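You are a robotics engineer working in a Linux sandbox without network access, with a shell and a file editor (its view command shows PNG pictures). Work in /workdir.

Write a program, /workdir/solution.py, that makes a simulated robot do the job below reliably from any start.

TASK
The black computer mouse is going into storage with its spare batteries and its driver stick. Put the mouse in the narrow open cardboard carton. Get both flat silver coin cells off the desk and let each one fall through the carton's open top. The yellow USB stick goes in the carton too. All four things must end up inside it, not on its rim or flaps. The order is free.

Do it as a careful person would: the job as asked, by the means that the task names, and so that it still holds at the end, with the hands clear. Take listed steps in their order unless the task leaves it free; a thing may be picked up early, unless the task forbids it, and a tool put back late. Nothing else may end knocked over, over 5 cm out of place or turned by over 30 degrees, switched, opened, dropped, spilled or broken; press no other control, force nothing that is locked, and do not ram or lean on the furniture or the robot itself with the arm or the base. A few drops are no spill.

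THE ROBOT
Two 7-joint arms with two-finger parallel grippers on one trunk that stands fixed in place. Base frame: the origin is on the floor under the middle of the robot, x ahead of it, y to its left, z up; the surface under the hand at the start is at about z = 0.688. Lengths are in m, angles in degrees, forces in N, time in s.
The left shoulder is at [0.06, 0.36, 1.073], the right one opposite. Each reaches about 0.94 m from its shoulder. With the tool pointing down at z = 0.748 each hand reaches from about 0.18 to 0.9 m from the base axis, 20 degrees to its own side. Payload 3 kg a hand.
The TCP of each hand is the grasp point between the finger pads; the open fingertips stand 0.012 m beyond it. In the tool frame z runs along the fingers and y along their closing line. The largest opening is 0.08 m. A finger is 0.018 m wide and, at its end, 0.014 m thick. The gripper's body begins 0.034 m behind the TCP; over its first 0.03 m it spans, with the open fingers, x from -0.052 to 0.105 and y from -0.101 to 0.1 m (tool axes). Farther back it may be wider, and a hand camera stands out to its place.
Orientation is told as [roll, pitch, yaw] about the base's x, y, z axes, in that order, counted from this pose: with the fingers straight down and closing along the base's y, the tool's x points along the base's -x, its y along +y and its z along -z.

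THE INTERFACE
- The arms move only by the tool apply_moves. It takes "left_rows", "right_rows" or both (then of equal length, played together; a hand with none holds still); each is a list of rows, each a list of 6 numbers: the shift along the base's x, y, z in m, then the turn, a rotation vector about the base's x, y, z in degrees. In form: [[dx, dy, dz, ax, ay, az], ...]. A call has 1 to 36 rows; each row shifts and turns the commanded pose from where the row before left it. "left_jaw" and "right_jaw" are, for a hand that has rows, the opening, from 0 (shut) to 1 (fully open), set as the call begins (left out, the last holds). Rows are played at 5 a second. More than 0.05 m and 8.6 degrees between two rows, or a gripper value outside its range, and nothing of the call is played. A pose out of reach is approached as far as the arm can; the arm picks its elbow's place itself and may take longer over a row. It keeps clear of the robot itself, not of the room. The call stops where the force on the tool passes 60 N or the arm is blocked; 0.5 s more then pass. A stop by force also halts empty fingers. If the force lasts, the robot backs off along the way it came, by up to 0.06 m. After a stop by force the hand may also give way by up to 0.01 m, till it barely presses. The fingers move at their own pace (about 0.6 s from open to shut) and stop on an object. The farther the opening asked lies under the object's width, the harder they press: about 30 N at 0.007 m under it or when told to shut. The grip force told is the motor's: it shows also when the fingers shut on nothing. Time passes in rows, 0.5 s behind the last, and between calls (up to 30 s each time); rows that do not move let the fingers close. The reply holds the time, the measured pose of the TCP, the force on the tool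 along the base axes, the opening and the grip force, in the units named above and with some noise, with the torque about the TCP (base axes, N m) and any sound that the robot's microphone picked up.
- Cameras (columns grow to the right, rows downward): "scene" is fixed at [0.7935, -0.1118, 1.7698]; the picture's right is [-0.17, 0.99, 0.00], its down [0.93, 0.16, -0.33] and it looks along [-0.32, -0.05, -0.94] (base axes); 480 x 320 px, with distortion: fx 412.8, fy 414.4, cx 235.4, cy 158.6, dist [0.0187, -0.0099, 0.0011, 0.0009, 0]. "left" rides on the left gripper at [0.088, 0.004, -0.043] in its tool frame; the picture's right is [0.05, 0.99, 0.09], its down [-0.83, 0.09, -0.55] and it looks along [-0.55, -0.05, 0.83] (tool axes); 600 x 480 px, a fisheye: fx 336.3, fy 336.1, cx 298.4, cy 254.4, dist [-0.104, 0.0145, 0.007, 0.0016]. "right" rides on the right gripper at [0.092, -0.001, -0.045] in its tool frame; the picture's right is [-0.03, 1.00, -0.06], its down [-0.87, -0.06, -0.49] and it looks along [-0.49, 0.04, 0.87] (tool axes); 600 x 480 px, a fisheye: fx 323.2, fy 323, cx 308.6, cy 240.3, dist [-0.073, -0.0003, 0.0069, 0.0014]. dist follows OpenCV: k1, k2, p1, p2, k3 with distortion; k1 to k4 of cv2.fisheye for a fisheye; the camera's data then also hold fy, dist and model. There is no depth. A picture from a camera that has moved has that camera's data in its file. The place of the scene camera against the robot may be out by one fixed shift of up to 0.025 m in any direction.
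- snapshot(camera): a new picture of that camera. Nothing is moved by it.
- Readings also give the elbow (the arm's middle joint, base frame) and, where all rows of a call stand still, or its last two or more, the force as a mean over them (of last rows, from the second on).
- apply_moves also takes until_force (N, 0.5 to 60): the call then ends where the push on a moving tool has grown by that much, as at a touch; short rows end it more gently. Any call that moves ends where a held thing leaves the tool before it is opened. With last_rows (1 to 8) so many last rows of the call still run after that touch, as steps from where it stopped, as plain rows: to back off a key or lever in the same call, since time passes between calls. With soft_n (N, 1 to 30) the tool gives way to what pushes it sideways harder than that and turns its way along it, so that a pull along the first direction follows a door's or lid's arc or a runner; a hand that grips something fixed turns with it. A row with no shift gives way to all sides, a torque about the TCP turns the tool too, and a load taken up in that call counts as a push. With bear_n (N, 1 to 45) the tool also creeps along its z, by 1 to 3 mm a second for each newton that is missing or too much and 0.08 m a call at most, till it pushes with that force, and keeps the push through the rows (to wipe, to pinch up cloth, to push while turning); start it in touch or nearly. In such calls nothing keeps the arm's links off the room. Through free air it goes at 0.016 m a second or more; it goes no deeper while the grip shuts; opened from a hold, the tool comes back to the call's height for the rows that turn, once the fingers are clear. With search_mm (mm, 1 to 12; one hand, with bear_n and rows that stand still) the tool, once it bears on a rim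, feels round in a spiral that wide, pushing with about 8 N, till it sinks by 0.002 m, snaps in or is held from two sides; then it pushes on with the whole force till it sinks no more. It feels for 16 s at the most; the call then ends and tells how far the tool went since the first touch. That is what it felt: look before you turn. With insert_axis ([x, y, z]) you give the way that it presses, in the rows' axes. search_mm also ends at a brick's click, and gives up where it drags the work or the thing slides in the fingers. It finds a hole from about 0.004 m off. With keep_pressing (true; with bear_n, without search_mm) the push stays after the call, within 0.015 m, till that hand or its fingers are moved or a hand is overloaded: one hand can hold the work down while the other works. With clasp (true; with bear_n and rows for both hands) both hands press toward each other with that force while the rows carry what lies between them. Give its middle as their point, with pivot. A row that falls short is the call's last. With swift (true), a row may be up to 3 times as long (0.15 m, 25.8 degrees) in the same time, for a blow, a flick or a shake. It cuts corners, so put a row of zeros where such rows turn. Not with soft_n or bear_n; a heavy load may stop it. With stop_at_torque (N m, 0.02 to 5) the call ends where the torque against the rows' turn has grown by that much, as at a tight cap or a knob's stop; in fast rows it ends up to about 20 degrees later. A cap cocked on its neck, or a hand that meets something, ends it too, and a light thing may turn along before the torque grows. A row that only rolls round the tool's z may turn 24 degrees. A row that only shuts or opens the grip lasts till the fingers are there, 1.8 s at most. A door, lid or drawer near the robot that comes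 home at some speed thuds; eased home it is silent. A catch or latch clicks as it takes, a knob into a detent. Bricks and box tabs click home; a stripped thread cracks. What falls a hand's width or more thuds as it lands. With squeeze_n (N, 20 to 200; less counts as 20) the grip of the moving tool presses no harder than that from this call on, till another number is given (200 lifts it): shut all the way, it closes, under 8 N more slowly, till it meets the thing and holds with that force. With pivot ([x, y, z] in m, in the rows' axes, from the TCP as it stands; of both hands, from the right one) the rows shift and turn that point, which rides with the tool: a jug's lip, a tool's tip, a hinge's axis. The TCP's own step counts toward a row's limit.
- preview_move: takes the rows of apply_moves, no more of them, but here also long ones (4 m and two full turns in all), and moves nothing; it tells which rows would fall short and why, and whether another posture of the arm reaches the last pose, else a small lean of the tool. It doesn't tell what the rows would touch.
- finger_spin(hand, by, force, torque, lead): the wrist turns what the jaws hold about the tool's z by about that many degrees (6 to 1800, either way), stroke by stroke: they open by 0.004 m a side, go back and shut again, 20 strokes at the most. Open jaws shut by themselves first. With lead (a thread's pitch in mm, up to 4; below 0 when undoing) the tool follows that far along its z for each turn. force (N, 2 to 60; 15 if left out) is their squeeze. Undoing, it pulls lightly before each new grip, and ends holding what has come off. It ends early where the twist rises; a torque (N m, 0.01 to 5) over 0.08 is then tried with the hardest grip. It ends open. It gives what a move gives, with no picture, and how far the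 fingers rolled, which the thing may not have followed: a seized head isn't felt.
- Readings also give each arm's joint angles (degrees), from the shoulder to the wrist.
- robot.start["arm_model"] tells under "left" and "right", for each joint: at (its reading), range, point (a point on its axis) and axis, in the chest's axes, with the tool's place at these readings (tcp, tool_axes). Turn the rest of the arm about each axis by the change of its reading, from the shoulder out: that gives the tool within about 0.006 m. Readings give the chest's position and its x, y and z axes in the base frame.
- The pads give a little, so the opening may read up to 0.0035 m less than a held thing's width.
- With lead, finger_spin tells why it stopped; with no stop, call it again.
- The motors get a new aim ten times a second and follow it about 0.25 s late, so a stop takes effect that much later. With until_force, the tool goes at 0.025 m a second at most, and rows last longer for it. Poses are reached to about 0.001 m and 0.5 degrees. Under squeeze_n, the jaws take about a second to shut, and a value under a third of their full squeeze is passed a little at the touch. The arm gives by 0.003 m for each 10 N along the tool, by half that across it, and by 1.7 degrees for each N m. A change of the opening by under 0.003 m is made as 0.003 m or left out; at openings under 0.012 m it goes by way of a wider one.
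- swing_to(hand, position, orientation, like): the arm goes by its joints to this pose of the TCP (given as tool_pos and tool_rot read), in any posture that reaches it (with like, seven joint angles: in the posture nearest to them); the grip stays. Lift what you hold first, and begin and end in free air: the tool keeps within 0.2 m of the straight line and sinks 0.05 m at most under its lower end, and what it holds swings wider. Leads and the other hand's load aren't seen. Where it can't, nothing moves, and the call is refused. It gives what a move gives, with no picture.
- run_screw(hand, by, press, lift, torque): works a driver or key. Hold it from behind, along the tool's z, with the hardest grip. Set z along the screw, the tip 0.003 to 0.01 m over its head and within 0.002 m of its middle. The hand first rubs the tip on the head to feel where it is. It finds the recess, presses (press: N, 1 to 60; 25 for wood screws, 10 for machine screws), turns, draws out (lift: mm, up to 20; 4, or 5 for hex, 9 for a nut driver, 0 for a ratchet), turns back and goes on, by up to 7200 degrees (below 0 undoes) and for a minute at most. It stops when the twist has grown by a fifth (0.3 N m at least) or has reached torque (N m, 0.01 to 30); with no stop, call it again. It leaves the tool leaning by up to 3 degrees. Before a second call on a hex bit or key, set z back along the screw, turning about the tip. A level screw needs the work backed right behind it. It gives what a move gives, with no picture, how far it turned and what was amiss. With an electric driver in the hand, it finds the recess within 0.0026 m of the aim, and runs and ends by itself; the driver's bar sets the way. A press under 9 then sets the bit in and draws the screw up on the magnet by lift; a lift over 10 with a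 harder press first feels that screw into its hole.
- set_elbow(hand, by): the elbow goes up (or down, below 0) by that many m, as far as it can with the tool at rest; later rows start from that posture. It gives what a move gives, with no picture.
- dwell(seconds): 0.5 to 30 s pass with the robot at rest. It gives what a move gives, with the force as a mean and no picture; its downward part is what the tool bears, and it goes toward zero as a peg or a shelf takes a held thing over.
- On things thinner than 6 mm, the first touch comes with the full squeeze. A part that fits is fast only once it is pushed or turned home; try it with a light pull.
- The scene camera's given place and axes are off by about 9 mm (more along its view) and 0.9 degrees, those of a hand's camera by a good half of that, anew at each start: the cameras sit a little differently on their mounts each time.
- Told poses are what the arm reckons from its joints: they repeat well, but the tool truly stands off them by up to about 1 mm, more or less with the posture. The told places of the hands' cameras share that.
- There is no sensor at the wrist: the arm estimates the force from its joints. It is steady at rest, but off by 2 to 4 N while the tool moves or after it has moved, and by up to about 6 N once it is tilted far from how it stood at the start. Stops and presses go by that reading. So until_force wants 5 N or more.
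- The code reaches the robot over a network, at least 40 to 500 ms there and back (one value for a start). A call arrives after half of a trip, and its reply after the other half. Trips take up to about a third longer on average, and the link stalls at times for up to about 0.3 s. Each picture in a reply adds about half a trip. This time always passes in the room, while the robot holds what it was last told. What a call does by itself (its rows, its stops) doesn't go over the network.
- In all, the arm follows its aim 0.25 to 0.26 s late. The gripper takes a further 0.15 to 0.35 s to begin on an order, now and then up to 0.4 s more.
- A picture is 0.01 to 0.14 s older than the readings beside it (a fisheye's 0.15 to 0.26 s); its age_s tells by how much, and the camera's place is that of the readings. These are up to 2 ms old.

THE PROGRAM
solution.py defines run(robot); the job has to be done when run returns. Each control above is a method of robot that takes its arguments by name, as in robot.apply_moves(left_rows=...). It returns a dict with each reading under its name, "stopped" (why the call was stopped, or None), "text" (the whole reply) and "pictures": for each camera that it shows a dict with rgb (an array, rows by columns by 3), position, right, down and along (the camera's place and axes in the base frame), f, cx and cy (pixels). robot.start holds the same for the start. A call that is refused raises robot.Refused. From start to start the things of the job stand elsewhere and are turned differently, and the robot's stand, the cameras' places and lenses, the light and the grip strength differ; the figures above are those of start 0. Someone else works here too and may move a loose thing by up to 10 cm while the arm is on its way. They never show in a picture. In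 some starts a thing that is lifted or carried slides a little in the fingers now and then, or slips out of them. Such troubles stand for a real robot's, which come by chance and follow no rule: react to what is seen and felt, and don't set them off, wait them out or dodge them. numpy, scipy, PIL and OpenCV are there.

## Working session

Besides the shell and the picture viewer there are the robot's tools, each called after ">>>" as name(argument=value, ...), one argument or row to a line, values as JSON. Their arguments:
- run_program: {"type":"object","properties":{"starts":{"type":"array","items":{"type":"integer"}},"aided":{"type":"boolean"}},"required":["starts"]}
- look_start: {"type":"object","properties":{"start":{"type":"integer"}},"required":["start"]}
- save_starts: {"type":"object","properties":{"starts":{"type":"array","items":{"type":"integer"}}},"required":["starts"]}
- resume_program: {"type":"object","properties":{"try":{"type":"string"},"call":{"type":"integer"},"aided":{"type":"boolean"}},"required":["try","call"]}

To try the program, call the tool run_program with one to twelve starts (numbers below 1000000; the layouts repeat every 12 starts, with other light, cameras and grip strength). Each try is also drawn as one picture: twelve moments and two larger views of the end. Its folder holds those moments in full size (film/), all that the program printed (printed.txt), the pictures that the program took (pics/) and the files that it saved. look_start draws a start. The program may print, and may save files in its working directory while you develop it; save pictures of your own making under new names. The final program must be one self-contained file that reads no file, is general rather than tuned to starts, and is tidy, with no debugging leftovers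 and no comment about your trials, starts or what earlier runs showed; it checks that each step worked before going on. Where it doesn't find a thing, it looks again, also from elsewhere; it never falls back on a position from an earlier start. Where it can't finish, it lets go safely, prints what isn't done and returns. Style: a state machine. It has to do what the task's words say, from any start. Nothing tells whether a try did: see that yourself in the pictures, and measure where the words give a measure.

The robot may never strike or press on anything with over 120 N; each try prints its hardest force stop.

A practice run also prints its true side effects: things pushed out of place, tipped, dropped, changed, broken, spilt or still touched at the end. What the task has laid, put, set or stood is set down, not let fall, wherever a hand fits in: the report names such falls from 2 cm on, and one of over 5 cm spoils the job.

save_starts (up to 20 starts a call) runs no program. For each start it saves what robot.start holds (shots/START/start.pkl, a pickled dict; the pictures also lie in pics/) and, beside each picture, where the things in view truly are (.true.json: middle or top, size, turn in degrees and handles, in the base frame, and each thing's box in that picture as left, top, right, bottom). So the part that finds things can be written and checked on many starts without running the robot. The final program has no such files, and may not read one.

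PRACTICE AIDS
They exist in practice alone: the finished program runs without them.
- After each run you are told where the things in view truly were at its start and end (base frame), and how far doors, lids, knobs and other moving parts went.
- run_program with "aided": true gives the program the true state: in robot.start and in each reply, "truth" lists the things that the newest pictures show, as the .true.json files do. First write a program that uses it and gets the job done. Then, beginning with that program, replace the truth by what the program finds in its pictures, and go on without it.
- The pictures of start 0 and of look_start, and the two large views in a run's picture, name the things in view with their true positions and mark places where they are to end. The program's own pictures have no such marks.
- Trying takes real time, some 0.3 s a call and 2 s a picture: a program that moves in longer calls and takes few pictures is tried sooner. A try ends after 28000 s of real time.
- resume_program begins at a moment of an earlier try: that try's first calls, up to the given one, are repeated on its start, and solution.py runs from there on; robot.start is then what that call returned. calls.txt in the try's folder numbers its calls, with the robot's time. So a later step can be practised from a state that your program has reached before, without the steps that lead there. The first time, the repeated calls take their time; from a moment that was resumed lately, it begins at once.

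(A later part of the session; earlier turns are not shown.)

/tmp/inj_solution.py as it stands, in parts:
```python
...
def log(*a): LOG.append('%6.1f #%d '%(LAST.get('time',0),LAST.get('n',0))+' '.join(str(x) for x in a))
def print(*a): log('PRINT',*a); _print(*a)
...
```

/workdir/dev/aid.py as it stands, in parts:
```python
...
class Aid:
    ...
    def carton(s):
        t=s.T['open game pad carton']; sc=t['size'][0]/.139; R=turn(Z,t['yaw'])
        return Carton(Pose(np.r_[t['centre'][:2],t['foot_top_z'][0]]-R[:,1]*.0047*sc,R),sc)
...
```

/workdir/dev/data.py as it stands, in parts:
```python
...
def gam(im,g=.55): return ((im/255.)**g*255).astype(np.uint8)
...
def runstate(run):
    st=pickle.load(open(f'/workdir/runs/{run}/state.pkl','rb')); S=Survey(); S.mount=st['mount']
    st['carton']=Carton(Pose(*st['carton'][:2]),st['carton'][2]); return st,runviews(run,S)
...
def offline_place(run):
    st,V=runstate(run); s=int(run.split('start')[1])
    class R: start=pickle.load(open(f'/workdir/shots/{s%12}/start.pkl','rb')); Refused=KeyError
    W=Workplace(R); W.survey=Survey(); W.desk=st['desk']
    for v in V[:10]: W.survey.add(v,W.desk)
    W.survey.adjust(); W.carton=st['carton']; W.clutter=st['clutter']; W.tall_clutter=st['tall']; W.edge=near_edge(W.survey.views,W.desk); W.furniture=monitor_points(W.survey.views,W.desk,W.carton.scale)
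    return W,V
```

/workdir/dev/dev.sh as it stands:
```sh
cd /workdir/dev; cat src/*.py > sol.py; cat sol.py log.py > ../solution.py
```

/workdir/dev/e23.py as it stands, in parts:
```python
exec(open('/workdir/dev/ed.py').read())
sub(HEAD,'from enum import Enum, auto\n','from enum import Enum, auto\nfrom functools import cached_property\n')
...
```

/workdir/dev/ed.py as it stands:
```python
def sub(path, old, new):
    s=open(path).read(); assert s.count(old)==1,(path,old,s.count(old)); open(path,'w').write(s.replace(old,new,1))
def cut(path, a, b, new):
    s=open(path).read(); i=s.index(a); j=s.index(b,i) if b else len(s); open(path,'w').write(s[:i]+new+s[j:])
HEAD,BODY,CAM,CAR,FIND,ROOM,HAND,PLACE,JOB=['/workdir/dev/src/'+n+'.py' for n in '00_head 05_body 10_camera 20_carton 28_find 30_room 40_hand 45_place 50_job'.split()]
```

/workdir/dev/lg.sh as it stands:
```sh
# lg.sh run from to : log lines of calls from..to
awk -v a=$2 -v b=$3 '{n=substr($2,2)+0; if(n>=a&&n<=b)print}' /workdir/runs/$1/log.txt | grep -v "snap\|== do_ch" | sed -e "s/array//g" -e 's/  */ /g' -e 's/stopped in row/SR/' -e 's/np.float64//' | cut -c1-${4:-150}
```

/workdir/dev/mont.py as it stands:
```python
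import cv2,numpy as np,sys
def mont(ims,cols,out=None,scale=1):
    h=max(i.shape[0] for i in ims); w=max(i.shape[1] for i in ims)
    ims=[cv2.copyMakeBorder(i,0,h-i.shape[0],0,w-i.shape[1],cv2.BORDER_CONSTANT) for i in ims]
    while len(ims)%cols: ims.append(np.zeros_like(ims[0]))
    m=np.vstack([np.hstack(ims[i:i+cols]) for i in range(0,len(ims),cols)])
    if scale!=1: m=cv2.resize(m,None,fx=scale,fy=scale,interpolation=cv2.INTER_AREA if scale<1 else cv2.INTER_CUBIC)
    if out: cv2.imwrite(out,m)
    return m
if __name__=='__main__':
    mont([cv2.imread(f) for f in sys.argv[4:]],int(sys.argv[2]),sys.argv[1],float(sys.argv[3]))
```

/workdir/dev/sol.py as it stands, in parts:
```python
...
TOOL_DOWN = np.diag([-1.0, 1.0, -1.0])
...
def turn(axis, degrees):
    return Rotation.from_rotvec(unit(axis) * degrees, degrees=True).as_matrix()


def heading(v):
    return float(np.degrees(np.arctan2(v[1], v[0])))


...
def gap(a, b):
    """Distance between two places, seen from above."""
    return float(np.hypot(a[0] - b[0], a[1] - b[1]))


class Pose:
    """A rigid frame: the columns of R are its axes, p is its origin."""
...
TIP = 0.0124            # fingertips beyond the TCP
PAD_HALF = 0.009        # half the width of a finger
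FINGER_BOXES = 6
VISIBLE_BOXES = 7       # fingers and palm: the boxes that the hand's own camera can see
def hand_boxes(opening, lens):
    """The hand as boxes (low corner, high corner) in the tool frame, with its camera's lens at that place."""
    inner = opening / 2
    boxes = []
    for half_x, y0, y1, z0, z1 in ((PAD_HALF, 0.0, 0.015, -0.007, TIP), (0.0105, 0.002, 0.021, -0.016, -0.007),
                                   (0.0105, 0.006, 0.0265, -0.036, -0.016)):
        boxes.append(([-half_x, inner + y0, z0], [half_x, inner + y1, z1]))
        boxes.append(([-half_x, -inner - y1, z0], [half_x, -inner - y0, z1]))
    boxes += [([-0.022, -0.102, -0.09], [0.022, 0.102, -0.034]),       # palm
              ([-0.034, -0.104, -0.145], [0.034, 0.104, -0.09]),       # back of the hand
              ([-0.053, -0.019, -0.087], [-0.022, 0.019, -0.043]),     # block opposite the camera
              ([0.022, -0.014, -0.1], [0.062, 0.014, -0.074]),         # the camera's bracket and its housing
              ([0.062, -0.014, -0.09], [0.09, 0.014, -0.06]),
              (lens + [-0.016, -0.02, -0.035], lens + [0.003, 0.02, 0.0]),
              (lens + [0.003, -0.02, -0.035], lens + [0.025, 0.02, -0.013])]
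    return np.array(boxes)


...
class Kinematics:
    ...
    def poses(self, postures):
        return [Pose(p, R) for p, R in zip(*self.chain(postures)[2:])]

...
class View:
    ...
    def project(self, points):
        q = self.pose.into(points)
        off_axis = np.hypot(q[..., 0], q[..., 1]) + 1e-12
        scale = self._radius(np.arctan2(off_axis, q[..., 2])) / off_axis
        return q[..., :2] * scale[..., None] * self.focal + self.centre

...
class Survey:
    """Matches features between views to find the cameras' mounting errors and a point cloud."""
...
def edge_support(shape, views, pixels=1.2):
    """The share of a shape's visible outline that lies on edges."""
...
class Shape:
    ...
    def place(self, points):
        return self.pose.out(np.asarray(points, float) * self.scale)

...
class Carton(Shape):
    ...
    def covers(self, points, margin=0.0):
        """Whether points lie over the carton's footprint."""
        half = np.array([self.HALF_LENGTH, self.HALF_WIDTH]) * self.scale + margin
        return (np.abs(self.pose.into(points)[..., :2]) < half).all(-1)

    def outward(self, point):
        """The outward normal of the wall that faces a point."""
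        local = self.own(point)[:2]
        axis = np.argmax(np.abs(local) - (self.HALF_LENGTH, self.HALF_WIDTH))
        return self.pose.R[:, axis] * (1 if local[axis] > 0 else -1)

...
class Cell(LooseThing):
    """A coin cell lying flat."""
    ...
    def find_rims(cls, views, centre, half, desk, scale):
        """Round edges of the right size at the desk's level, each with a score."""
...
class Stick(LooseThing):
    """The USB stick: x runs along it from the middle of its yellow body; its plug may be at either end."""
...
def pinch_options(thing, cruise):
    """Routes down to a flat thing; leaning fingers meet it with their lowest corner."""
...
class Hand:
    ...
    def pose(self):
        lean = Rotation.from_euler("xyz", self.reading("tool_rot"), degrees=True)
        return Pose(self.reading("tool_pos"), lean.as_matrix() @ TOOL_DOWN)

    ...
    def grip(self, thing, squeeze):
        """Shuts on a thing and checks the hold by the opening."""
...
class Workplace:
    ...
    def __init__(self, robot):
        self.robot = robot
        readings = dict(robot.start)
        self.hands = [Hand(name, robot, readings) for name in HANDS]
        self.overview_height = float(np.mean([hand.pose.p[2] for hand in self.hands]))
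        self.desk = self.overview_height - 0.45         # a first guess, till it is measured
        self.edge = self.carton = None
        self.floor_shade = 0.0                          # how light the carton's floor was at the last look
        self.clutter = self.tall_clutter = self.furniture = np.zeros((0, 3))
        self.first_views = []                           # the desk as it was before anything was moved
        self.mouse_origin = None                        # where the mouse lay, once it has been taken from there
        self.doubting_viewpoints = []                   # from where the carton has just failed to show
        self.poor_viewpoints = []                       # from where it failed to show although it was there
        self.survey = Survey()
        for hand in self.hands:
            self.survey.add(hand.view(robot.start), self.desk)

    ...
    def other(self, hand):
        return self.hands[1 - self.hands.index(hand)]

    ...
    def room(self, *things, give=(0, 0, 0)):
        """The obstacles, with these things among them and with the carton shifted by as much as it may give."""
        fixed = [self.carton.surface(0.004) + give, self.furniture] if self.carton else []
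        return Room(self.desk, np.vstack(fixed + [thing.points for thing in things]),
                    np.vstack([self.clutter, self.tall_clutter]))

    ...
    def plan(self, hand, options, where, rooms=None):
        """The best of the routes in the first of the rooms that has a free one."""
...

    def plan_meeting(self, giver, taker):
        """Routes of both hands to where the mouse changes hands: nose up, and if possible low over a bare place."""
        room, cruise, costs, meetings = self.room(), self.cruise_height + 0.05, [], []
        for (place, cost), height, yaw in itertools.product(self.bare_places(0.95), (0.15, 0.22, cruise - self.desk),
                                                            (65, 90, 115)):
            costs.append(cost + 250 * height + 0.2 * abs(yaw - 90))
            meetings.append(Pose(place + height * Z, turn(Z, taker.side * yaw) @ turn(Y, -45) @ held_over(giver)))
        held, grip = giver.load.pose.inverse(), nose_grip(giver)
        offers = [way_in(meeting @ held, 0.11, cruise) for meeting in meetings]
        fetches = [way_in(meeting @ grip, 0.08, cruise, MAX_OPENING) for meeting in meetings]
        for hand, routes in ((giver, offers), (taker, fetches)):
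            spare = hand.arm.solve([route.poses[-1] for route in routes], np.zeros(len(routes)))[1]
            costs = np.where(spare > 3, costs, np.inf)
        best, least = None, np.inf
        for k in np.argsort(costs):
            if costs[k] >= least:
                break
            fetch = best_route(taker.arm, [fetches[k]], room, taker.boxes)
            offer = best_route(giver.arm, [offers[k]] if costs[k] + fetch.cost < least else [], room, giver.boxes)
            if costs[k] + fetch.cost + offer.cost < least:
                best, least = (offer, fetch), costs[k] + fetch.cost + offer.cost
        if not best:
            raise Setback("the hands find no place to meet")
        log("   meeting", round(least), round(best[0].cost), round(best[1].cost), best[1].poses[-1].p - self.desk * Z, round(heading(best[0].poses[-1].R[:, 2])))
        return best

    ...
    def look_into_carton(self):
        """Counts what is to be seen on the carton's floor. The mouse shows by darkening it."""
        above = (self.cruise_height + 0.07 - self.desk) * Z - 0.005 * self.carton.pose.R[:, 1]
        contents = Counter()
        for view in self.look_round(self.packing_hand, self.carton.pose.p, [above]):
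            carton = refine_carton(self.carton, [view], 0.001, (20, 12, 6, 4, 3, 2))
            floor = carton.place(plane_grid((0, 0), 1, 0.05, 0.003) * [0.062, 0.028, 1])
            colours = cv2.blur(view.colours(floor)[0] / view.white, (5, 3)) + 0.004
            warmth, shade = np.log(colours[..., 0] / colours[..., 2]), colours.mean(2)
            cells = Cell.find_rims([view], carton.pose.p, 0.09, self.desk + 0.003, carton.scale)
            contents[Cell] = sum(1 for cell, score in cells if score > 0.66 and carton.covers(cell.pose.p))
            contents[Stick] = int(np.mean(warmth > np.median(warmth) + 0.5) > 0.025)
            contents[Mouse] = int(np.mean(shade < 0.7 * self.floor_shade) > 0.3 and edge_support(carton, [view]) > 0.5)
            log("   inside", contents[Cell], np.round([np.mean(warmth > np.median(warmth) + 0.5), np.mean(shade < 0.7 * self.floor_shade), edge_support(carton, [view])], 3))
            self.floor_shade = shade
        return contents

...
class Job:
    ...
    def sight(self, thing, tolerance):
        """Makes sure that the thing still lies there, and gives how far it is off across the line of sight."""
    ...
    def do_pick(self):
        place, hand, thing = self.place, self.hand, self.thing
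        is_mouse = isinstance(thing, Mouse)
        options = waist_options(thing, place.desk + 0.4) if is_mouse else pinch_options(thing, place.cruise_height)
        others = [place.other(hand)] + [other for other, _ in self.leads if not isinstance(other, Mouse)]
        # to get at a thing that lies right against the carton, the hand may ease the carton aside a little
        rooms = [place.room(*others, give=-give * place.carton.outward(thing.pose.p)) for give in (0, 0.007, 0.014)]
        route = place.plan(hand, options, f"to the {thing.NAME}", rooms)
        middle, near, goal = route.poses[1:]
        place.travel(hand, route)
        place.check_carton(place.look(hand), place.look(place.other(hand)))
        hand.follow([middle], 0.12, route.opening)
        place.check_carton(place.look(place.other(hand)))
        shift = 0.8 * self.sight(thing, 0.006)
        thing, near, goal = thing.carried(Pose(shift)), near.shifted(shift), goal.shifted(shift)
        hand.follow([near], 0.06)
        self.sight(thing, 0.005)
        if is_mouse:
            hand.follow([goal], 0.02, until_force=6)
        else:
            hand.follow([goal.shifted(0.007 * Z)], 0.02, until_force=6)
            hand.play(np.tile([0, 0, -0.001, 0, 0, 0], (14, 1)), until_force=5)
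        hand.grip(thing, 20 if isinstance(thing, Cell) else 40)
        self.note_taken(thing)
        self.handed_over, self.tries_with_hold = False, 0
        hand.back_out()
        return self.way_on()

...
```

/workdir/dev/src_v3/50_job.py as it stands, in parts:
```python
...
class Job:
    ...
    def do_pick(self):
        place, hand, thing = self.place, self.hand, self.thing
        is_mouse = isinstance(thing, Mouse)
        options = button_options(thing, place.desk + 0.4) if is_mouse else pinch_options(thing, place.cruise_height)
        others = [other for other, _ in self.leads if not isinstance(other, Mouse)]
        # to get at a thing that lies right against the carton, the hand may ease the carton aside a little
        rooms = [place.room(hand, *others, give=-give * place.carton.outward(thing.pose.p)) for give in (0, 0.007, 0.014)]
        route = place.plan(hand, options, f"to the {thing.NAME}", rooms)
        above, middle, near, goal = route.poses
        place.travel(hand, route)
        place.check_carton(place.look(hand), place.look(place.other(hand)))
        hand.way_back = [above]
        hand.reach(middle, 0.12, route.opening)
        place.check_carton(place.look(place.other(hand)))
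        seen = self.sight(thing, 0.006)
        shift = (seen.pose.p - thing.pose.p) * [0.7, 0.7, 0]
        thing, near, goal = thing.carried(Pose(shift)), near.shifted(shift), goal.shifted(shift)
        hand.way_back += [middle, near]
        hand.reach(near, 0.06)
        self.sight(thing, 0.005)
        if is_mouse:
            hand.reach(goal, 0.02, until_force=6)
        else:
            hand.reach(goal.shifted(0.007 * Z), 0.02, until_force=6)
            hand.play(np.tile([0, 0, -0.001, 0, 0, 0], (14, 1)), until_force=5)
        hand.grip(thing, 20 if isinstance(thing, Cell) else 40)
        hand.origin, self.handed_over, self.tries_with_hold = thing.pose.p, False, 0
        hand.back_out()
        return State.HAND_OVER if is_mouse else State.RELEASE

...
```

>>> run_program(
  starts=[65,66,67,68,69,70,71],
  aided=true,
)

```text
start 65: the program ran to its end; ended at 451 s after 268 calls; force stops 0; side effects: none; picture: runs/029_start65/film.png
truly, at the start (base frame, m): mouse middle [0.666, -0.562, 0.746], turned -76.0 degrees; open game pad carton middle [0.733, 0.125, 0.828], turned 156.0 degrees; old coin cell middle [0.628, 0.127, 0.728], turned 20.0 degrees; coin cell middle [0.553, 0.082, 0.728], turned -100.0 degrees; usb stick middle [0.627, -0.025, 0.73], turned 166.0 degrees; front keyboard right alt key middle [0.626, -0.336, 0.753], slid to -0.0 (shut 0.0, open 0.003); front keyboard function key middle [0.631, -0.359, 0.753], slid to -0.0 (shut 0.0, open 0.003); front keyboard comma key middle [0.64, -0.316, 0.752], slid to -0.0 (shut 0.0, open 0.003); front keyboard dot key middle [0.645, -0.334, 0.752], slid to -0.0 (shut 0.0, open 0.003); front keyboard m key middle [0.636, -0.298, 0.752], slid to -0.0 (shut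 0.0, open 0.003); front keyboard space key middle [0.61, -0.269, 0.753], slid to -0.0 (shut 0.0, open 0.003); front keyboard slash key middle [0.649, -0.352, 0.752], slid to -0.0 (shut 0.0, open 0.003); front keyboard n key middle [0.632, -0.28, 0.752], slid to -0.0 (shut 0.0, open 0.003); front keyboard menu key middle [0.637, -0.381, 0.753], slid to -0.0 (shut 0.0, open 0.003); front keyboard l key middle [0.66, -0.321, 0.752], slid to -0.0 (shut 0.0, open 0.003); front keyboard k key middle [0.656, -0.303, 0.752], slid to -0.0 (shut 0.0, open 0.003)
truly, at the end (base frame, m): mouse middle [0.729, 0.126, 0.778], turned -23.0 degrees; open game pad carton middle [0.735, 0.129, 0.828], turned 158.0 degrees; old coin cell middle [0.703, 0.169, 0.732], turned -150.0 degrees; coin cell middle [0.791, 0.107, 0.732], turned 131.0 degrees; microphone gain knob middle [0.611, -0.698, 0.949], turned to 0.0 degrees (shut 0.0, open 240.0)
truly, parts that move: front keyboard right alt key slides from 0 (shut) to 3 (open) mm: -0 at the start, -0 to -0 on the way, -0 at the end; front keyboard function key slides from 0 (shut) to 3 (open) mm: -0 at the start, -0 to -0 on the way, -0 at the end; front keyboard comma key slides from 0 (shut) to 3 (open) mm: -0 at the start, -0 to -0 on the way, -0 at the end; front keyboard dot key slides from 0 (shut) to 3 (open) mm: -0 at the start, -0 to -0 on the way, -0 at the end; front keyboard m key slides from 0 (shut) to 3 (open) mm: -0 at the start, -0 to -0 on the way, -0 at the end; front keyboard space key slides from 0 (shut) to 3 (open) mm: -0 at the start, -0 to -0 on the way, -0 at the end; front keyboard slash key slides from 0 (shut) to 3 (open) mm: -0 at the start, -0 to -0 on the way, -0 at the end; front keyboard n key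 slides from 0 (shut) to 3 (open) mm: -0 at the start, -0 to -0 on the way, -0 at the end
pick: the left hand missed the coin cell

start 66: the program ran to its end; ended at 980 s after 552 calls; force stops 0; side effects: none; picture: runs/029_start66/film.png
truly, at the start (base frame, m): mouse middle [0.419, -0.37, 0.819], turned -88.0 degrees; open game pad carton middle [0.685, 0.287, 0.909], turned 54.0 degrees; old coin cell middle [0.382, 0.272, 0.799], turned 135.0 degrees; coin cell middle [0.383, 0.384, 0.799], turned -149.0 degrees; usb stick middle [0.487, 0.213, 0.802], turned 99.0 degrees
truly, at the end (base frame, m): mouse middle [0.678, 0.289, 0.854], turned -124.0 degrees; open game pad carton middle [0.686, 0.287, 0.909], turned 55.0 degrees; coin cell middle [0.701, 0.347, 0.802], turned -101.0 degrees; usb stick middle [0.478, 0.121, 0.802], turned 97.0 degrees; microphone gain knob middle [0.317, -0.55, 1.043], turned to 0.0 degrees (shut 0.0, open 240.0); microphone middle [0.316, -0.545, 0.993], turned to -0.1 degrees (shut -20.0, open 30.0); monitor screen middle [0.776, -0.28, 1.068], turned to -0.2 degrees (shut -4.0, open 16.0)
truly, parts that move: monitor screen turns from -4 (shut) to 16 (open) degrees: -0.1 at the start, -0.2 to -0.1 on the way, -0.2 at the end; microphone gain knob turns from 0 (shut) to 240 (open) degrees: 0 at the start, 0 to 0 on the way, 0 at the end; microphone turns from -20 (shut) to 30 (open) degrees: -0 at the start, -0.1 to -0 on the way, -0.1 at the end; monitor power button slides from 0 (shut) to 2 (open) mm: -0 at the start, -0 to -0 on the way, -0 at the end; microphone arm upper link turns from -5 (shut) to 70 (open) degrees: 0 at the start, 0 to 0 on the way, 0 at the end; grey game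 pad right stick turns from -22 (shut) to 22 (open) degrees: -0 at the start, -0 to -0 on the way, -0 at the end; grey game pad left stick turns from -22 (shut) to 22 (open) degrees: -0 at the start, -0 to -0 on the way, -0 at the end; microphone light button slides from 0 (shut) to 2 (open) mm: -0 at the start, -0 to -0 on the way, -0 at the end
pick: the USB stick is no longer where it was
pick: the left hand fell short of its aim (stopped in row 6 (left hand): the force on the tool changed by as much as was asked; the commanded pose now lies on the row's line, as far along as the tool got)
pick: the left hand fell short of its aim (stopped in row 6 (left hand): the force on the tool changed by as much as was asked; the commanded pose now lies on the row's line, as far along as the tool got)
pick: the left hand fell short of its aim (stopped in row 6 (left hand): the force on the tool changed by as much as was asked; the commanded pose now lies on the row's line, as far along as the tool got)
pick: the left hand fell short of its aim (stopped in row 6 (left hand): the force on the tool changed by as much as was asked; the commanded pose now lies on the row's line, as far along as the tool got)
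Not done: one USB stick is not in the carton.

start 67: the program ran to its end; ended at 612 s after 384 calls; force stops 0; side effects: none; picture: runs/029_start67/film.png
truly, at the start (base frame, m): mouse middle [0.599, -0.653, 0.797], turned -82.0 degrees; open game pad carton middle [0.867, -0.008, 0.883], turned -14.0 degrees; old coin cell middle [0.608, 0.098, 0.778], turned -44.0 degrees; coin cell middle [0.632, -0.012, 0.778], turned 10.0 degrees; usb stick middle [0.646, -0.072, 0.781], turned 2.0 degrees
truly, at the end (base frame, m): mouse middle [0.855, -0.007, 0.814], turned -146.0 degrees; open game pad carton middle [0.865, -0.015, 0.883], turned -16.0 degrees
truly, parts that move: microphone gain knob turns from 0 (shut) to 240 (open) degrees: 0 at the start, 0 to 0 on the way, 0 at the end; battery tester test button slides from 0 (shut) to 2 (open) mm: -0 at the start, -0 to -0 on the way, -0 at the end; lead tester power switch turns from -7 (shut) to 7 (open) degrees: -7 at the start, -7 to -7 on the way, -7 at the end; rear keyboard left control key slides from 0 (shut) to 4 (open) mm: -0 at the start, -0 to -0 on the way, -0 at the end; front keyboard escape key slides from 0 (shut) to 4 (open) mm: -0 at the start, -0 to -0 on the way, -0 at the end; rear keyboard left shift key slides from 0 (shut) to 4 (open) mm: -0 at the start, -0 to -0 on the way, -0 at the end; front keyboard backtick key slides from 0 (shut) to 4 (open) mm: -0 at the start, -0 to -0 on the way, -0 at the end; rear keyboard caps lock key slides from 0 (shut) to 4 (open) mm: -0 at the start, -0 to -0 on the way, -0 at the end
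pick: the coin cell slipped out of the fingers
release: the coin cell slipped out of the fingers
pick: the USB stick slipped out of the fingers
One USB stick fell at the carton's mouth and is nowhere outside: it is taken to be inside.

start 68: the program ran to its end; ended at 603 s after 313 calls; force stops 0; side effects: none; picture: runs/029_start68/film.png
truly, at the start (base frame, m): mouse middle [0.515, -0.578, 0.779], turned -87.0 degrees; open game pad carton middle [0.55, 0.141, 0.866], turned 65.0 degrees; old coin cell middle [0.679, 0.056, 0.76], turned -157.0 degrees; coin cell middle [0.699, 0.026, 0.76], turned -179.0 degrees; usb stick middle [0.601, -0.018, 0.763], turned 159.0 degrees; monitor screen middle [0.859, -0.494, 1.017], turned to -0.1 degrees (shut -4.0, open 16.0)
truly, at the end (base frame, m): mouse middle [0.544, 0.147, 0.813], turned -115.0 degrees; open game pad carton middle [0.548, 0.142, 0.866], turned 65.0 degrees; old coin cell middle [0.504, 0.092, 0.764], turned 68.0 degrees; usb stick middle [0.559, 0.19, 0.772], turned -89.0 degrees
truly, parts that move: monitor screen turns from -4 (shut) to 16 (open) degrees: -0.1 at the start, -0.1 to -0.1 on the way, -0.1 at the end; microphone gain knob turns from 0 (shut) to 240 (open) degrees: 0 at the start, 0 to 0 on the way, 0 at the end; microphone turns from -20 (shut) to 30 (open) degrees: -0.1 at the start, -0.1 to -0.1 on the way, -0.1 at the end; battery tester test button slides from 0 (shut) to 2 (open) mm: -0 at the start, -0 to -0 on the way, -0 at the end; rear keyboard left control key slides from 0 (shut) to 4 (open) mm: -0 at the start, -0 to -0 on the way, -0 at the end; front keyboard escape key slides from 0 (shut) to 4 (open) mm: -0 at the start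, -0 to -0 on the way, -0 at the end; front keyboard backtick key slides from 0 (shut) to 4 (open) mm: -0 at the start, -0 to -0 on the way, -0 at the end; rear keyboard left shift key slides from 0 (shut) to 4 (open) mm: -0 at the start, -0 to -0 on the way, -0 at the end
One USB stick fell at the carton's mouth and is nowhere outside: it is taken to be inside.

start 69: the program ran to its end; ended at 499 s after 311 calls; force stops 0; side effects: none; picture: runs/029_start69/film.png
truly, at the start (base frame, m): mouse middle [0.532, -0.478, 0.719], turned -81.0 degrees; open game pad carton middle [0.75, 0.102, 0.796], turned -119.0 degrees; old coin cell middle [0.499, 0.189, 0.702], turned 110.0 degrees; coin cell middle [0.501, -0.031, 0.702], turned 166.0 degrees; usb stick middle [0.567, 0.038, 0.704], turned 124.0 degrees; front keyboard space key middle [0.505, -0.195, 0.726], slid to -0.0 (shut 0.0, open 0.003); front keyboard b key middle [0.522, -0.19, 0.725], slid to -0.0 (shut 0.0, open 0.003); front keyboard n key middle [0.524, -0.208, 0.725], slid to -0.0 (shut 0.0, open 0.003); front keyboard v key middle [0.519, -0.173, 0.725], slid to -0.0 (shut 0.0, open 0.003); front keyboard m key middle [0.527, -0.225, 0.725], slid to -0.0 (shut 0.0, open 0.003); front keyboard c key middle [0.517, -0.155, 0.725], slid to -0.0 (shut 0.0, open 0.003); front keyboard h key middle [0.541, -0.196, 0.725], slid to -0.0 (shut 0.0, open 0.003); front keyboard g key middle [0.538, -0.179, 0.725], slid to -0.0 (shut 0.0, open 0.003); front keyboard j key middle [0.543, -0.214, 0.725], slid to -0.0 (shut 0.0, open 0.003); front keyboard f key middle [0.535, -0.161, 0.725], slid to -0.0 (shut 0.0, open 0.003); front keyboard comma key middle [0.529, -0.243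, 0.725], slid to -0.0 (shut 0.0, open 0.003)
truly, at the end (base frame, m): mouse middle [0.755, 0.11, 0.73], turned 141.0 degrees; open game pad carton middle [0.75, 0.102, 0.796], turned -119.0 degrees; usb stick middle [0.76, 0.084, 0.707], turned -29.0 degrees; microphone gain knob middle [0.468, -0.602, 0.912], turned to 0.0 degrees (shut 0.0, open 240.0); microphone middle [0.467, -0.598, 0.869], turned to -0.1 degrees (shut -20.0, open 30.0); microphone light button middle [0.438, -0.635, 0.866], slid to -0.0 (shut 0.0, open 0.002); microphone mute button middle [0.441, -0.649, 0.869], slid to -0.0 (shut 0.0, open 0.002)
truly, parts that move: front keyboard space key slides from 0 (shut) to 3 (open) mm: -0 at the start, -0 to -0 on the way, -0 at the end; front keyboard b key slides from 0 (shut) to 3 (open) mm: -0 at the start, -0 to -0 on the way, -0 at the end; front keyboard n key slides from 0 (shut) to 3 (open) mm: -0 at the start, -0 to -0 on the way, -0 at the end; front keyboard v key slides from 0 (shut) to 3 (open) mm: -0 at the start, -0 to -0 on the way, -0 at the end; front keyboard m key slides from 0 (shut) to 3 (open) mm: -0 at the start, -0 to -0 on the way, -0 at the end; front keyboard c key slides from 0 (shut) to 3 (open) mm: -0 at the start, -0 to -0 on the way, -0 at the end; front keyboard h key slides from 0 (shut) to 3 (open) mm: -0 at the start, -0 to -0 on the way, -0 at the end; front keyboard g key slides from 0 (shut) to 3 (open) mm: -0 at the start, -0 to -0 on the way, -0 at the end
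release: the left hand fell short of its aim (stopped in row 19 (left hand): the force on the tool changed by as much as was asked; the commanded pose now lies on the row's line, as far along as the tool got)
One USB stick fell at the carton's mouth and is nowhere outside: it is taken to be inside.

start 70: the program ran to its end; ended at 386 s after 236 calls; force stops 0; side effects: none; picture: runs/029_start70/film.png
truly, at the start (base frame, m): mouse middle [0.607, -0.463, 0.739], turned -78.0 degrees; open game pad carton middle [0.662, 0.203, 0.819], turned 155.0 degrees; old coin cell middle [0.632, 0.025, 0.721], turned 66.0 degrees; coin cell middle [0.528, 0.224, 0.721], turned -125.0 degrees; usb stick middle [0.61, 0.083, 0.724], turned -34.0 degrees; front keyboard space key middle [0.564, -0.171, 0.746], slid to -0.0 (shut 0.0, open 0.003); front keyboard left alt key middle [0.55, -0.104, 0.745], slid to -0.0 (shut 0.0, open 0.003); front keyboard v key middle [0.578, -0.148, 0.745], slid to -0.0 (shut 0.0, open 0.003); front keyboard b key middle [0.581, -0.166, 0.745], slid to -0.0 (shut 0.0, open 0.003); front keyboard c key middle [0.574, -0.13, 0.745], slid to -0.0 (shut 0.0, open 0.003); front keyboard n key middle [0.585, -0.184, 0.745], slid to -0.0 (shut 0.0, open 0.003); front keyboard x key middle [0.57, -0.112, 0.745], slid to -0.0 (shut 0.0, open 0.003); front keyboard system key middle [0.546, -0.082, 0.745], slid to -0.0 (shut 0.0, open 0.003); front keyboard m key middle [0.588, -0.202, 0.745], slid to -0.0 (shut 0.0, open 0.003); front keyboard z key middle [0.567, -0.094, 0.745], slid to -0.0 (shut 0.0, open 0.003); front keyboard g key middle [0.597, -0.153, 0.745], slid to -0.0 (shut 0.0, open 0.003)
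truly, at the end (base frame, m): mouse middle [0.661, 0.19, 0.772], turned -25.0 degrees; open game pad carton middle [0.657, 0.197, 0.819], turned 155.0 degrees; usb stick middle [0.694, 0.172, 0.727], turned -132.0 degrees; microphone gain knob middle [0.546, -0.594, 0.938], turned to 0.0 degrees (shut 0.0, open 240.0); microphone middle [0.546, -0.589, 0.894], turned to -0.1 degrees (shut -20.0, open 30.0); microphone light button middle [0.517, -0.629, 0.891], slid to -0.0 (shut 0.0, open 0.002); microphone mute button middle [0.521, -0.644, 0.893], slid to -0.0 (shut 0.0, open 0.002)
truly, parts that move: front keyboard space key slides from 0 (shut) to 3 (open) mm: -0 at the start, -0 to -0 on the way, -0 at the end; front keyboard left alt key slides from 0 (shut) to 3 (open) mm: -0 at the start, -0 to -0 on the way, -0 at the end; front keyboard v key slides from 0 (shut) to 3 (open) mm: -0 at the start, -0 to -0 on the way, -0 at the end; front keyboard b key slides from 0 (shut) to 3 (open) mm: -0 at the start, -0 to -0 on the way, -0 at the end; front keyboard c key slides from 0 (shut) to 3 (open) mm: -0 at the start, -0 to -0 on the way, -0 at the end; front keyboard n key slides from 0 (shut) to 3 (open) mm: -0 at the start, -0 to -0 on the way, -0 at the end; front keyboard x key slides from 0 (shut) to 3 (open) mm: -0 at the start, -0 to -0 on the way, -0 at the end; front keyboard system key slides from 0 (shut) to 3 (open) mm: -0 at the start, -0 to -0 on the way, -0 at the end

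start 71: the program ran to its end; ended at 529 s after 327 calls; force stops 0; side effects: none; picture: runs/029_start71/film.png
truly, at the start (base frame, m): mouse middle [0.583, -0.618, 0.79], turned -88.0 degrees; open game pad carton middle [0.889, -0.015, 0.876], turned -5.0 degrees; old coin cell middle [0.638, 0.108, 0.771], turned 68.0 degrees; coin cell middle [0.782, 0.118, 0.771], turned -62.0 degrees; usb stick middle [0.68, -0.037, 0.774], turned -51.0 degrees; front keyboard left alt key middle [0.587, -0.227, 0.797], slid to -0.0 (shut 0.0, open 0.004); front keyboard system key middle [0.586, -0.203, 0.797], slid to -0.0 (shut 0.0, open 0.004); front keyboard left control key middle [0.585, -0.178, 0.797], slid to -0.0 (shut 0.0, open 0.004); front keyboard x key middle [0.607, -0.239, 0.797], slid to -0.0 (shut 0.0, open 0.004); front keyboard z key middle [0.606, -0.219, 0.797], slid to -0.0 (shut 0.0, open 0.004); front keyboard c key middle [0.607, -0.259, 0.797], slid to -0.0 (shut 0.0, open 0.004); front keyboard space key middle [0.589, -0.301, 0.798], slid to -0.0 (shut 0.0, open 0.004); front keyboard v key middle [0.608, -0.278, 0.797], slid to -0.0 (shut 0.0, open 0.004); front keyboard left shift key middle [0.605, -0.187, 0.797], slid to -0.0 (shut 0.0, open 0.004); front keyboard b key middle [0.608, -0.298, 0.797], slid to -0.0 (shut 0.0, open 0.004); front keyboard s key middle [0.626, -0.229, 0.797], slid to -0.0 (shut 0.0, open 0.004)
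truly, at the end (base frame, m): mouse middle [0.918, -0.008, 0.827], turned -174.0 degrees; open game pad carton middle [0.89, -0.014, 0.876], turned -4.0 degrees; old coin cell middle [0.885, -0.047, 0.783], turned -14.0 degrees; usb stick middle [0.953, -0.026, 0.78], turned -4.0 degrees; microphone gain knob middle [0.495, -0.747, 1.006], turned to 0.0 degrees (shut 0.0, open 240.0)
truly, parts that move: front keyboard left alt key slides from 0 (shut) to 4 (open) mm: -0 at the start, -0 to -0 on the way, -0 at the end; front keyboard system key slides from 0 (shut) to 4 (open) mm: -0 at the start, -0 to -0 on the way, -0 at the end; front keyboard left control key slides from 0 (shut) to 4 (open) mm: -0 at the start, -0 to -0 on the way, -0 at the end; front keyboard x key slides from 0 (shut) to 4 (open) mm: -0 at the start, -0 to -0 on the way, -0 at the end; front keyboard z key slides from 0 (shut) to 4 (open) mm: -0 at the start, -0 to -0 on the way, -0 at the end; front keyboard c key slides from 0 (shut) to 4 (open) mm: -0 at the start, -0 to -0 on the way, -0 at the end; front keyboard space key slides from 0 (shut) to 4 (open) mm: -0 at the start, -0 to -0 on the way, -0 at the end; front keyboard v key slides from 0 (shut) to 4 (open) mm: -0 at the start, -0 to -0 on the way, -0 at the end
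pick: the coin cell is no longer where it was
One coin cell fell at the carton's mouth and is nowhere outside: it is taken to be inside.
```

```bash
cd /workdir && n=$(grep -m1 "PRINT pick: the left hand fell" runs/029_start66/log.txt | awk '{print substr($2,2)}'); sh dev/lg.sh 029_start66 $((n-16)) $((n)) 135; grep "> plan\|SR 6\|stopped in row 6" runs/029_start66/log.txt | sed -n '7,14p' | tr -s ' ' | cut -c1-100; cd dev; cat > t37.py <<'EOF'
from data import *
import re
st,V=runstate('029_start66'); snaps=[]; ims=[]
for l in open('/workdir/runs/029_start66/log.txt'):
    m=re.search(r'snap (\d+)',l)
    if m: snaps.append(int(m[1]))
    if 'PRINT pick: the left' in l: ims.append([snaps[k] for k in (-6,-2,-1)])
out=[]
for i in ims[0]:
    im=np.ascontiguousarray(gam(V[i].rgb[:,:,::-1],.6))
    if not out:
        for q in V[i].project(st['clutter']): cv2.circle(im,tuple(np.round(q).astype(int)),1,(0,255,0),-1)
    out.append(im[:,50:550])
cv2.imwrite('/tmp/a.png',np.hstack(out))
EOF
python3 t37.py
```

```text
 310.5 #162 > find ('USB stick', [([0.4699, 0.1204], 6, 0.87)]) 0.0s
 310.5 #162 == do_pick
 310.5 #162 > plan (38, '[0.47, 0.12, 0.811][0, 0, 6]', (0.034), [30, -13, 0, 132, 0, 61, 37]) 0.5s
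 313.2 #163 swing l [0.4849, 0.1196, 1.0755] [-7, 8, 48] w 0.0333 F [-0.4, -0.6, 1.4] 
 315.0 #164 swing l [0.4698, 0.12, 1.0754] [0, 0, 6] w 0.0333 F [0.4, -0.1, 1.7] 
 318.1 #168 carton support [0.48 0.41]
 321.7 #169 apply l [0.4705, 0.1204, 0.902] [0, 0, 6] w 0.0333 F [-1.2, 0.2, 0.8] 
 323.0 #171 carton support [0.4]
 324.8 #173 stick yellow 1.0 36
 327.9 #174 apply l [0.4698, 0.1205, 0.8409] [0, 0, 6] w 0.0333 F [0.1, 2.4, -0.2] 
 329.1 #176 stick yellow 1.0 36
 331.6 #177 apply l [0.4697, 0.1201, 0.8298] [0, 0, 6] w 0.0333 F [0.4, 0.5, 1.6] SR 6 (left hand): the force on the tool changed by as
 331.6 #177 PRINT pick: the left hand fell short of its aim (SR 6 (left hand): the force on the tool changed by as much as was asked; t
 331.6 #177 == do_recover
 331.6 #177 apply l [0.4697, 0.1201, 0.8298] [0, 0, 6] w 0.0333 F [0.4, 0.5, 1.6] stopped in row 6 (
 331.6 #177 PRINT pick: the left hand fell short of its aim (stopped in row 6 (left hand): the force
 344.6 #185 > plan (38, '[0.47, 0.121, 0.811][0, 0, 6]', np.float64(0.034), [30, -13, 0, 132, 0, 61,
 365.9 #200 apply l [0.4695, 0.1205, 0.8294] [0, 0, 6] w 0.0333 F [0.6, 0.7, 1.6] stopped in row 6 (
 365.9 #200 PRINT pick: the left hand fell short of its aim (stopped in row 6 (left hand): the force
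 378.8 #208 > plan (37, '[0.47, 0.121, 0.811][0, 0, 5]', np.float64(0.034), [30, -13, 0, 132, 0, 61,
 400.0 #223 apply l [0.4697, 0.1206, 0.8295] [0, 0, 5] w 0.0333 F [-0.9, 1.6, 1.6] stopped in row 6 
 400.0 #223 PRINT pick: the left hand fell short of its aim (stopped in row 6 (left hand): the force
```

View /tmp/a.png

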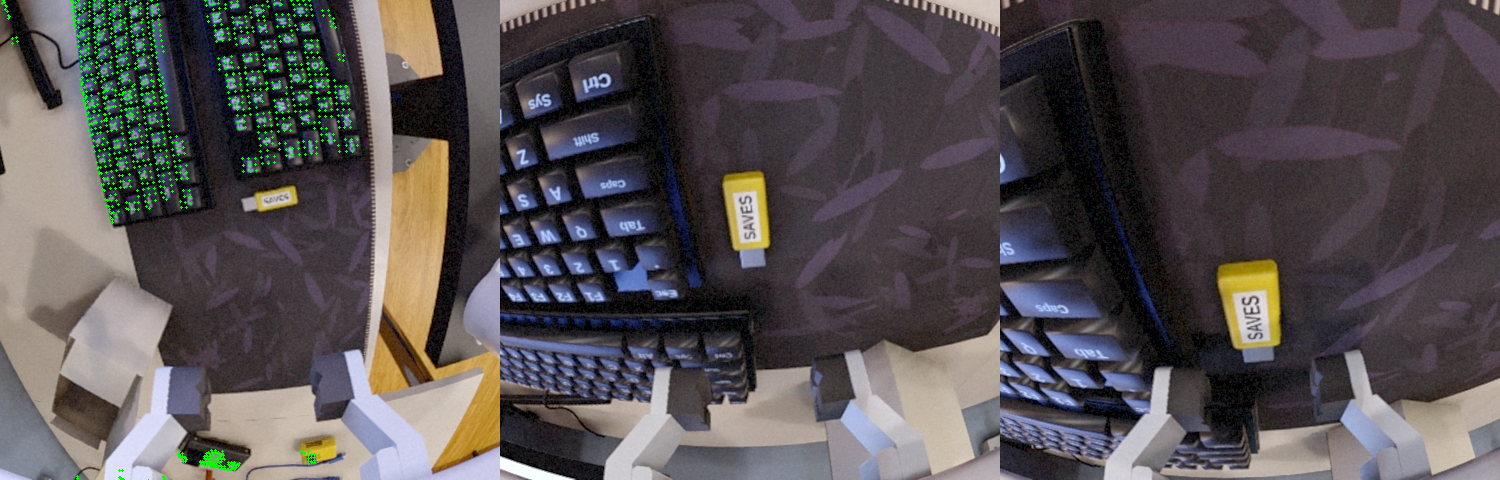

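```bash
cd /workdir && cat > /tmp/e.py <<'EOF'
exec(open('/workdir/dev/ed.py').read())
sub(PLACE,'''    def plan_meeting(''','''    def plan_grip(self, hand, thing, options, others):
        """The best of the routes to a grip on a thing, past the others.

        The fingers keep off the low things about, whose plain rims may not have shown, and avoid grips that failed."""
        low_things, weighed = cKDTree(self.clutter[:, :2]), []
        for option in options:
            goal = option.poses[-1]
            finger_backs = goal.out(np.outer((1, -1), (option.opening / 2 + FINGER) * Y) + TIP * Z)
            clear = low_things.query(finger_backs[:, :2], 3)[0][:, -1].min()
            repeats = sum(gap(goal.p, tried.p) < 0.015 and abs(goal.R[:, 1] @ tried.R[:, 1]) > 0.9
                          for tried in self.failed_grips)
            weighed.append(option._replace(cost=option.cost + 120 * max(1 - clear / 0.03, 0) + 50 * repeats))
        # to get at a thing that lies right against the carton, the hand may ease the carton aside a little
        rooms = [self.room(self.other(hand), *others, give=-give * self.carton.outward(thing.pose.p))
                 for give in (0, 0.007, 0.014)]
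        return self.plan(hand, weighed, f"to the {thing.NAME}", rooms)

    def plan_meeting(''')
sub(PLACE,'''        self.survey = Survey()
''','''        self.failed_grips = []                          # poses in which a hand did not get hold of a thing
        self.survey = Survey()
''')
cut(JOB,'''        others = [place.other(hand)] + [other for''','''        middle, near, goal = route.poses[1:]''','''        others = [other for other, _ in self.leads if not isinstance(other, Mouse)]
        route = place.plan_grip(hand, thing, options, others)
''')
sub(JOB,'''        self.sight(thing, 0.005)
''','''        self.sight(thing, 0.005)
        place.failed_grips.append(goal)     # till it has proved good
''')
sub(JOB,'''        hand.grip(thing, 20 if isinstance(thing, Cell) else 40)
''','''        hand.grip(thing, 20 if isinstance(thing, Cell) else 40)
        place.failed_grips.pop()
''')
sub(BODY,'''FINGER_BOXES = 6''','''FINGER = 0.015          # its thickness
FINGER_BOXES = 6''')
sub(BODY,"((PAD_HALF, 0.0, 0.015, -0.007, TIP)","((PAD_HALF, 0.0, FINGER, -0.007, TIP)")
EOF
python3 /tmp/e.py; sh dev/dev.sh; cd dev; cat > t38.py <<'EOF'
from data import *
W,V=offline_place('029_start66'); h=W.hands[0]; s=W.carton.scale
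W.other(h).readings.update({k:v for k,v in V[40].r.items() if k.startswith('right')})
for th in [Stick(Pose([.4699,y,W.desk],turn(Z,a)),s) for y,a in((.1204,6),(.112,6),(.13,6),(.14,6),(.125,50),(.128,96))]+[Cell(Pose([x,y,W.desk]),s) for x,y in((.47,.11),(.47,.12),(.51,.115))]:
    t=time.time(); r=W.plan_grip(h,th,pinch_options(th,W.cruise_height),[]); g=r.poses[-1]
    print(th.NAME,th.pose.p[:2],round(heading(th.pose.R[:,0])),round(r.cost),round(r.opening,3),np.round(Rotation.from_matrix(g.R@TOOL_DOWN).as_euler('xyz',degrees=True)),round(time.time()-t,1))
EOF
python3 t38.py; cd ..; n=$(grep -m1 "PRINT pick: the left hand missed" runs/029_start65/log.txt | awk '{print substr($2,2)}'); sh dev/lg.sh 029_start65 $((n-18)) $((n)) 125 | grep -v "swing\|support"; echo; n=$(grep -m1 "PRINT release: the left hand fell" runs/029_start69/log.txt | awk '{print substr($2,2)}'); sh dev/lg.sh 029_start69 $((n-8)) $((n+1)) 125 | grep -v "swing\|support"
```

```text
USB stick [0.4699 0.1204] 6 56 0.08 [  0.   0. -84.] 0.1
USB stick [0.4699 0.112 ] 6 60 0.08 [  0.   0. -84.] 0.1
USB stick [0.4699 0.13  ] 6 53 0.08 [  0.   0. -84.] 0.2
USB stick [0.4699 0.14  ] 6 23 0.034 [-5.  0.  6.] 0.2
USB stick [0.4699 0.125 ] 50 55 0.034 [ 0.  0. 50.] 0.2
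USB stick [0.4699 0.128 ] 96 7 0.034 [  0.   0. -84.] 0.1
coin cell [0.47 0.11] 0 14 0.036 [  0.   0. -82.] 0.2
coin cell [0.47 0.12] 0 8 0.036 [  0.   0. -75.] 0.2
coin cell [0.51  0.115] 0 24 0.036 [ 0.  0. 30.] 0.3
 91.1 #46 > find ('USB stick', [([0.6249, -0.033], 79, 0.86)]) 0.0s
 91.1 #46 > find ('coin cell', [([0.626, 0.127], 0, 0.96), ([0.551, 0.082], 0, 0.94)]) 0.1s
 91.1 #46 == do_pick
 91.1 #46 > plan (91, '[0.625, 0.127, 0.74][0, -34, -7]', (0.034), [108, 26, -76, 138, 59, 9, -23]) 2.0s
 102.8 #53 apply l [0.5742, 0.1337, 0.8153] [0, -34, -7] w 0.0338 F [1.3, 1.1, 2.2] 
 107.9 #58 apply l [0.609, 0.1294, 0.7647] [0, -34, -8] w 0.0338 F [0.6, 0.6, 1.6] 
 111.9 #61 apply l [0.6258, 0.126, 0.747] [0, -34, -8] w 0.0338 F [0.4, 1.3, 2.0] 
 114.4 #62 apply l [0.6255, 0.126, 0.7409] [0, -34, -8] w 0.0338 F [-0.3, 0.5, 3.3] SR 9 (left hand): the force on the tool c
 117.8 #63 apply l [0.6253, 0.126, 0.741] [0, -34, -8] w 0.0 F [0.0, 0.4, 4.2] 
 117.8 #63 TRUE O [0.638, 0.125, 0.728] 5.0 0 ('left', ([ 5., 1., 12.]), ([-3., 1., 18.]))
 120.0 #64 apply l [0.6253, 0.126, 0.741] [0, -34, -8] w 0.0341 F [0.3, 0.5, 2.1] 
 120.0 #64 PRINT pick: the left hand missed the coin cell
 120.0 #64 == do_recover

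 166.8 #102 apply l [0.5011, -0.0298, 0.7131] [0, 0, -60] w 0.0331 F [2.1, -1.9, -0.6] SR 10 (left hand): the force on the to
 170.1 #103 apply l [0.5011, -0.03, 0.7131] [0, 0, -60] w 0.017 F [1.7, -2.1, -0.9] 
 174.5 #104 apply l [0.5019, -0.0305, 0.946] [0, 0, -60] w 0.017 F [0.2, -1.4, -3.7] 
 174.5 #104 == do_release
 174.5 #104 > plan (160, '[0.741, 0.107, 0.833][7, -26, -46]', 0.026, [21, 31, 0, 105, 15, 18, -37]) 0.7s
 183.6 #110 apply l [0.7416, 0.1078, 0.8512] [6, -26, -46] w 0.017 F [0.1, -3.0, -0.5] SR 19 (left hand): the force on the to
 183.6 #110 PRINT release: the left hand fell short of its aim (SR 19 (left hand): the force on the tool changed by as much a
 183.6 #110 == do_recover
 185.3 #111 apply l [0.7424, 0.1075, 0.9314] [7, -26, -46] w 0.017 F [0.1, -0.3, -1.8] 
 185.3 #111 == do_find_carton
```

```bash
cd /workdir && cat > dev/inside.py <<'EOF'
# inside.py RUN... : last true places relative to the carton (aided dev runs)
import sys,re,numpy as np
for run in sys.argv[1:]:
    T={}
    for l in open(f'/workdir/runs/{run}/log.txt'):
        m=re.search(r'TRUE (\w) (\[.*?\]) (\S+) (\S+)',l)
        if m: T[m[1]]=(np.array(eval(m[2])),float(m[3]),m[4])
    c,a,_=T['K']; a=np.radians(a); R=np.array([[np.cos(a),-np.sin(a),0],[np.sin(a),np.cos(a),0],[0,0,1]])
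    rel={k:(T[k][0]-c)@R+[0,.005,0] for k in 'MOCU'}
    print(run,'OK' if all(abs(v[0])<.075 and abs(v[1])<.037 and v[2]<-.03 for v in rel.values()) else 'FAIL',np.round(rel['M']*1e3),T['M'][2])
EOF
python3 dev/inside.py $(cd runs; ls -d 028* 029*); for r in 028_start62 029_start67 029_start68 029_start69 029_start71; do echo "$r: $(grep -h ' inside ' runs/$r/log.txt | sed 's/.*  inside//' | tr -s ' ' | tr '\n' '|')"; done
```

```text
028_start60 OK [-23.   8. -47.] 113
028_start61 OK [ -6.  10. -49.] 116
028_start62 OK [-10.  18. -49.] 108
028_start63 OK [ 36.  13. -53.] 111
028_start64 OK [ 34.  13. -54.] 111
028_start65 FAIL [ -3.  17. -48.] 108
029_start65 OK [  4.  10. -50.] 114
029_start66 FAIL [ -2.  12. -55.] 112
029_start67 OK [-12.  10. -69.] 113
029_start68 OK [  3.  11. -53.] 115
029_start69 OK [ -9.   5. -66.] 125
029_start70 OK [ -7.  10. -47.] 115
029_start71 OK [ 28.  15. -49.] 103
028_start62:  1 [0.005 0. 0.681]| 2 [0.005 0.096 0.713]| 2 [0.012 0.107 0.66 ]| 0 [0.014 0.856 0.639]|
029_start67:  1 [0. 0. 0.698]| 1 [0. 0.014 0.729]| 2 [0.021 0.303 0.756]| 0 [0.003 0.804 0.696]|
029_start68:  1 [0. 0. 0.713]| 2 [0. 0.044 0.697]| 2 [0.013 0.227 0.733]| 1 [0.046 0.771 0.638]|
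029_start69:  1 [0.001 0. 0.831]| 2 [0. 0.024 0.721]| 2 [0.024 0.142 0.725]| 0 [0.004 0.95 0.675]|
029_start71:  1 [0. 0. 0.661]| 1 [0. 0.058 0.72 ]| 1 [0.051 0.152 0.7 ]| 0 [0. 0.838 0.65 ]|
```

```bash
cd /workdir && cat > /tmp/e.py <<'EOF'
exec(open('/workdir/dev/ed.py').read())
cut(PLACE,'''            cells = Cell.find_rims([view], carton''','''            self.floor_shade = shade''','''            yellow, darkened = np.mean(warmth > np.median(warmth) + 0.5), np.mean(shade < 0.7 * self.floor_shade)
            cells = Cell.find_rims([view], carton.pose.p, 0.09, self.desk + 0.003, carton.scale)
            contents[Cell] = sum(1 for cell, score in cells if score > 0.66 and carton.covers(cell.pose.p))
            contents[Stick] = int(yellow > (0.01 if darkened > 0.08 else 0.025))
            contents[Mouse] = int(darkened > 0.3 and edge_support(carton, [view]) > 0.5)
            log("   inside", contents[Cell], np.round([yellow, darkened, edge_support(carton, [view])], 3))
''')
EOF
python3 /tmp/e.py; sh dev/dev.sh; python3 -c "import solution"; df -h /workdir | tail -1
```

```text
/dev/vda        252G   12G   70G  15% /
```

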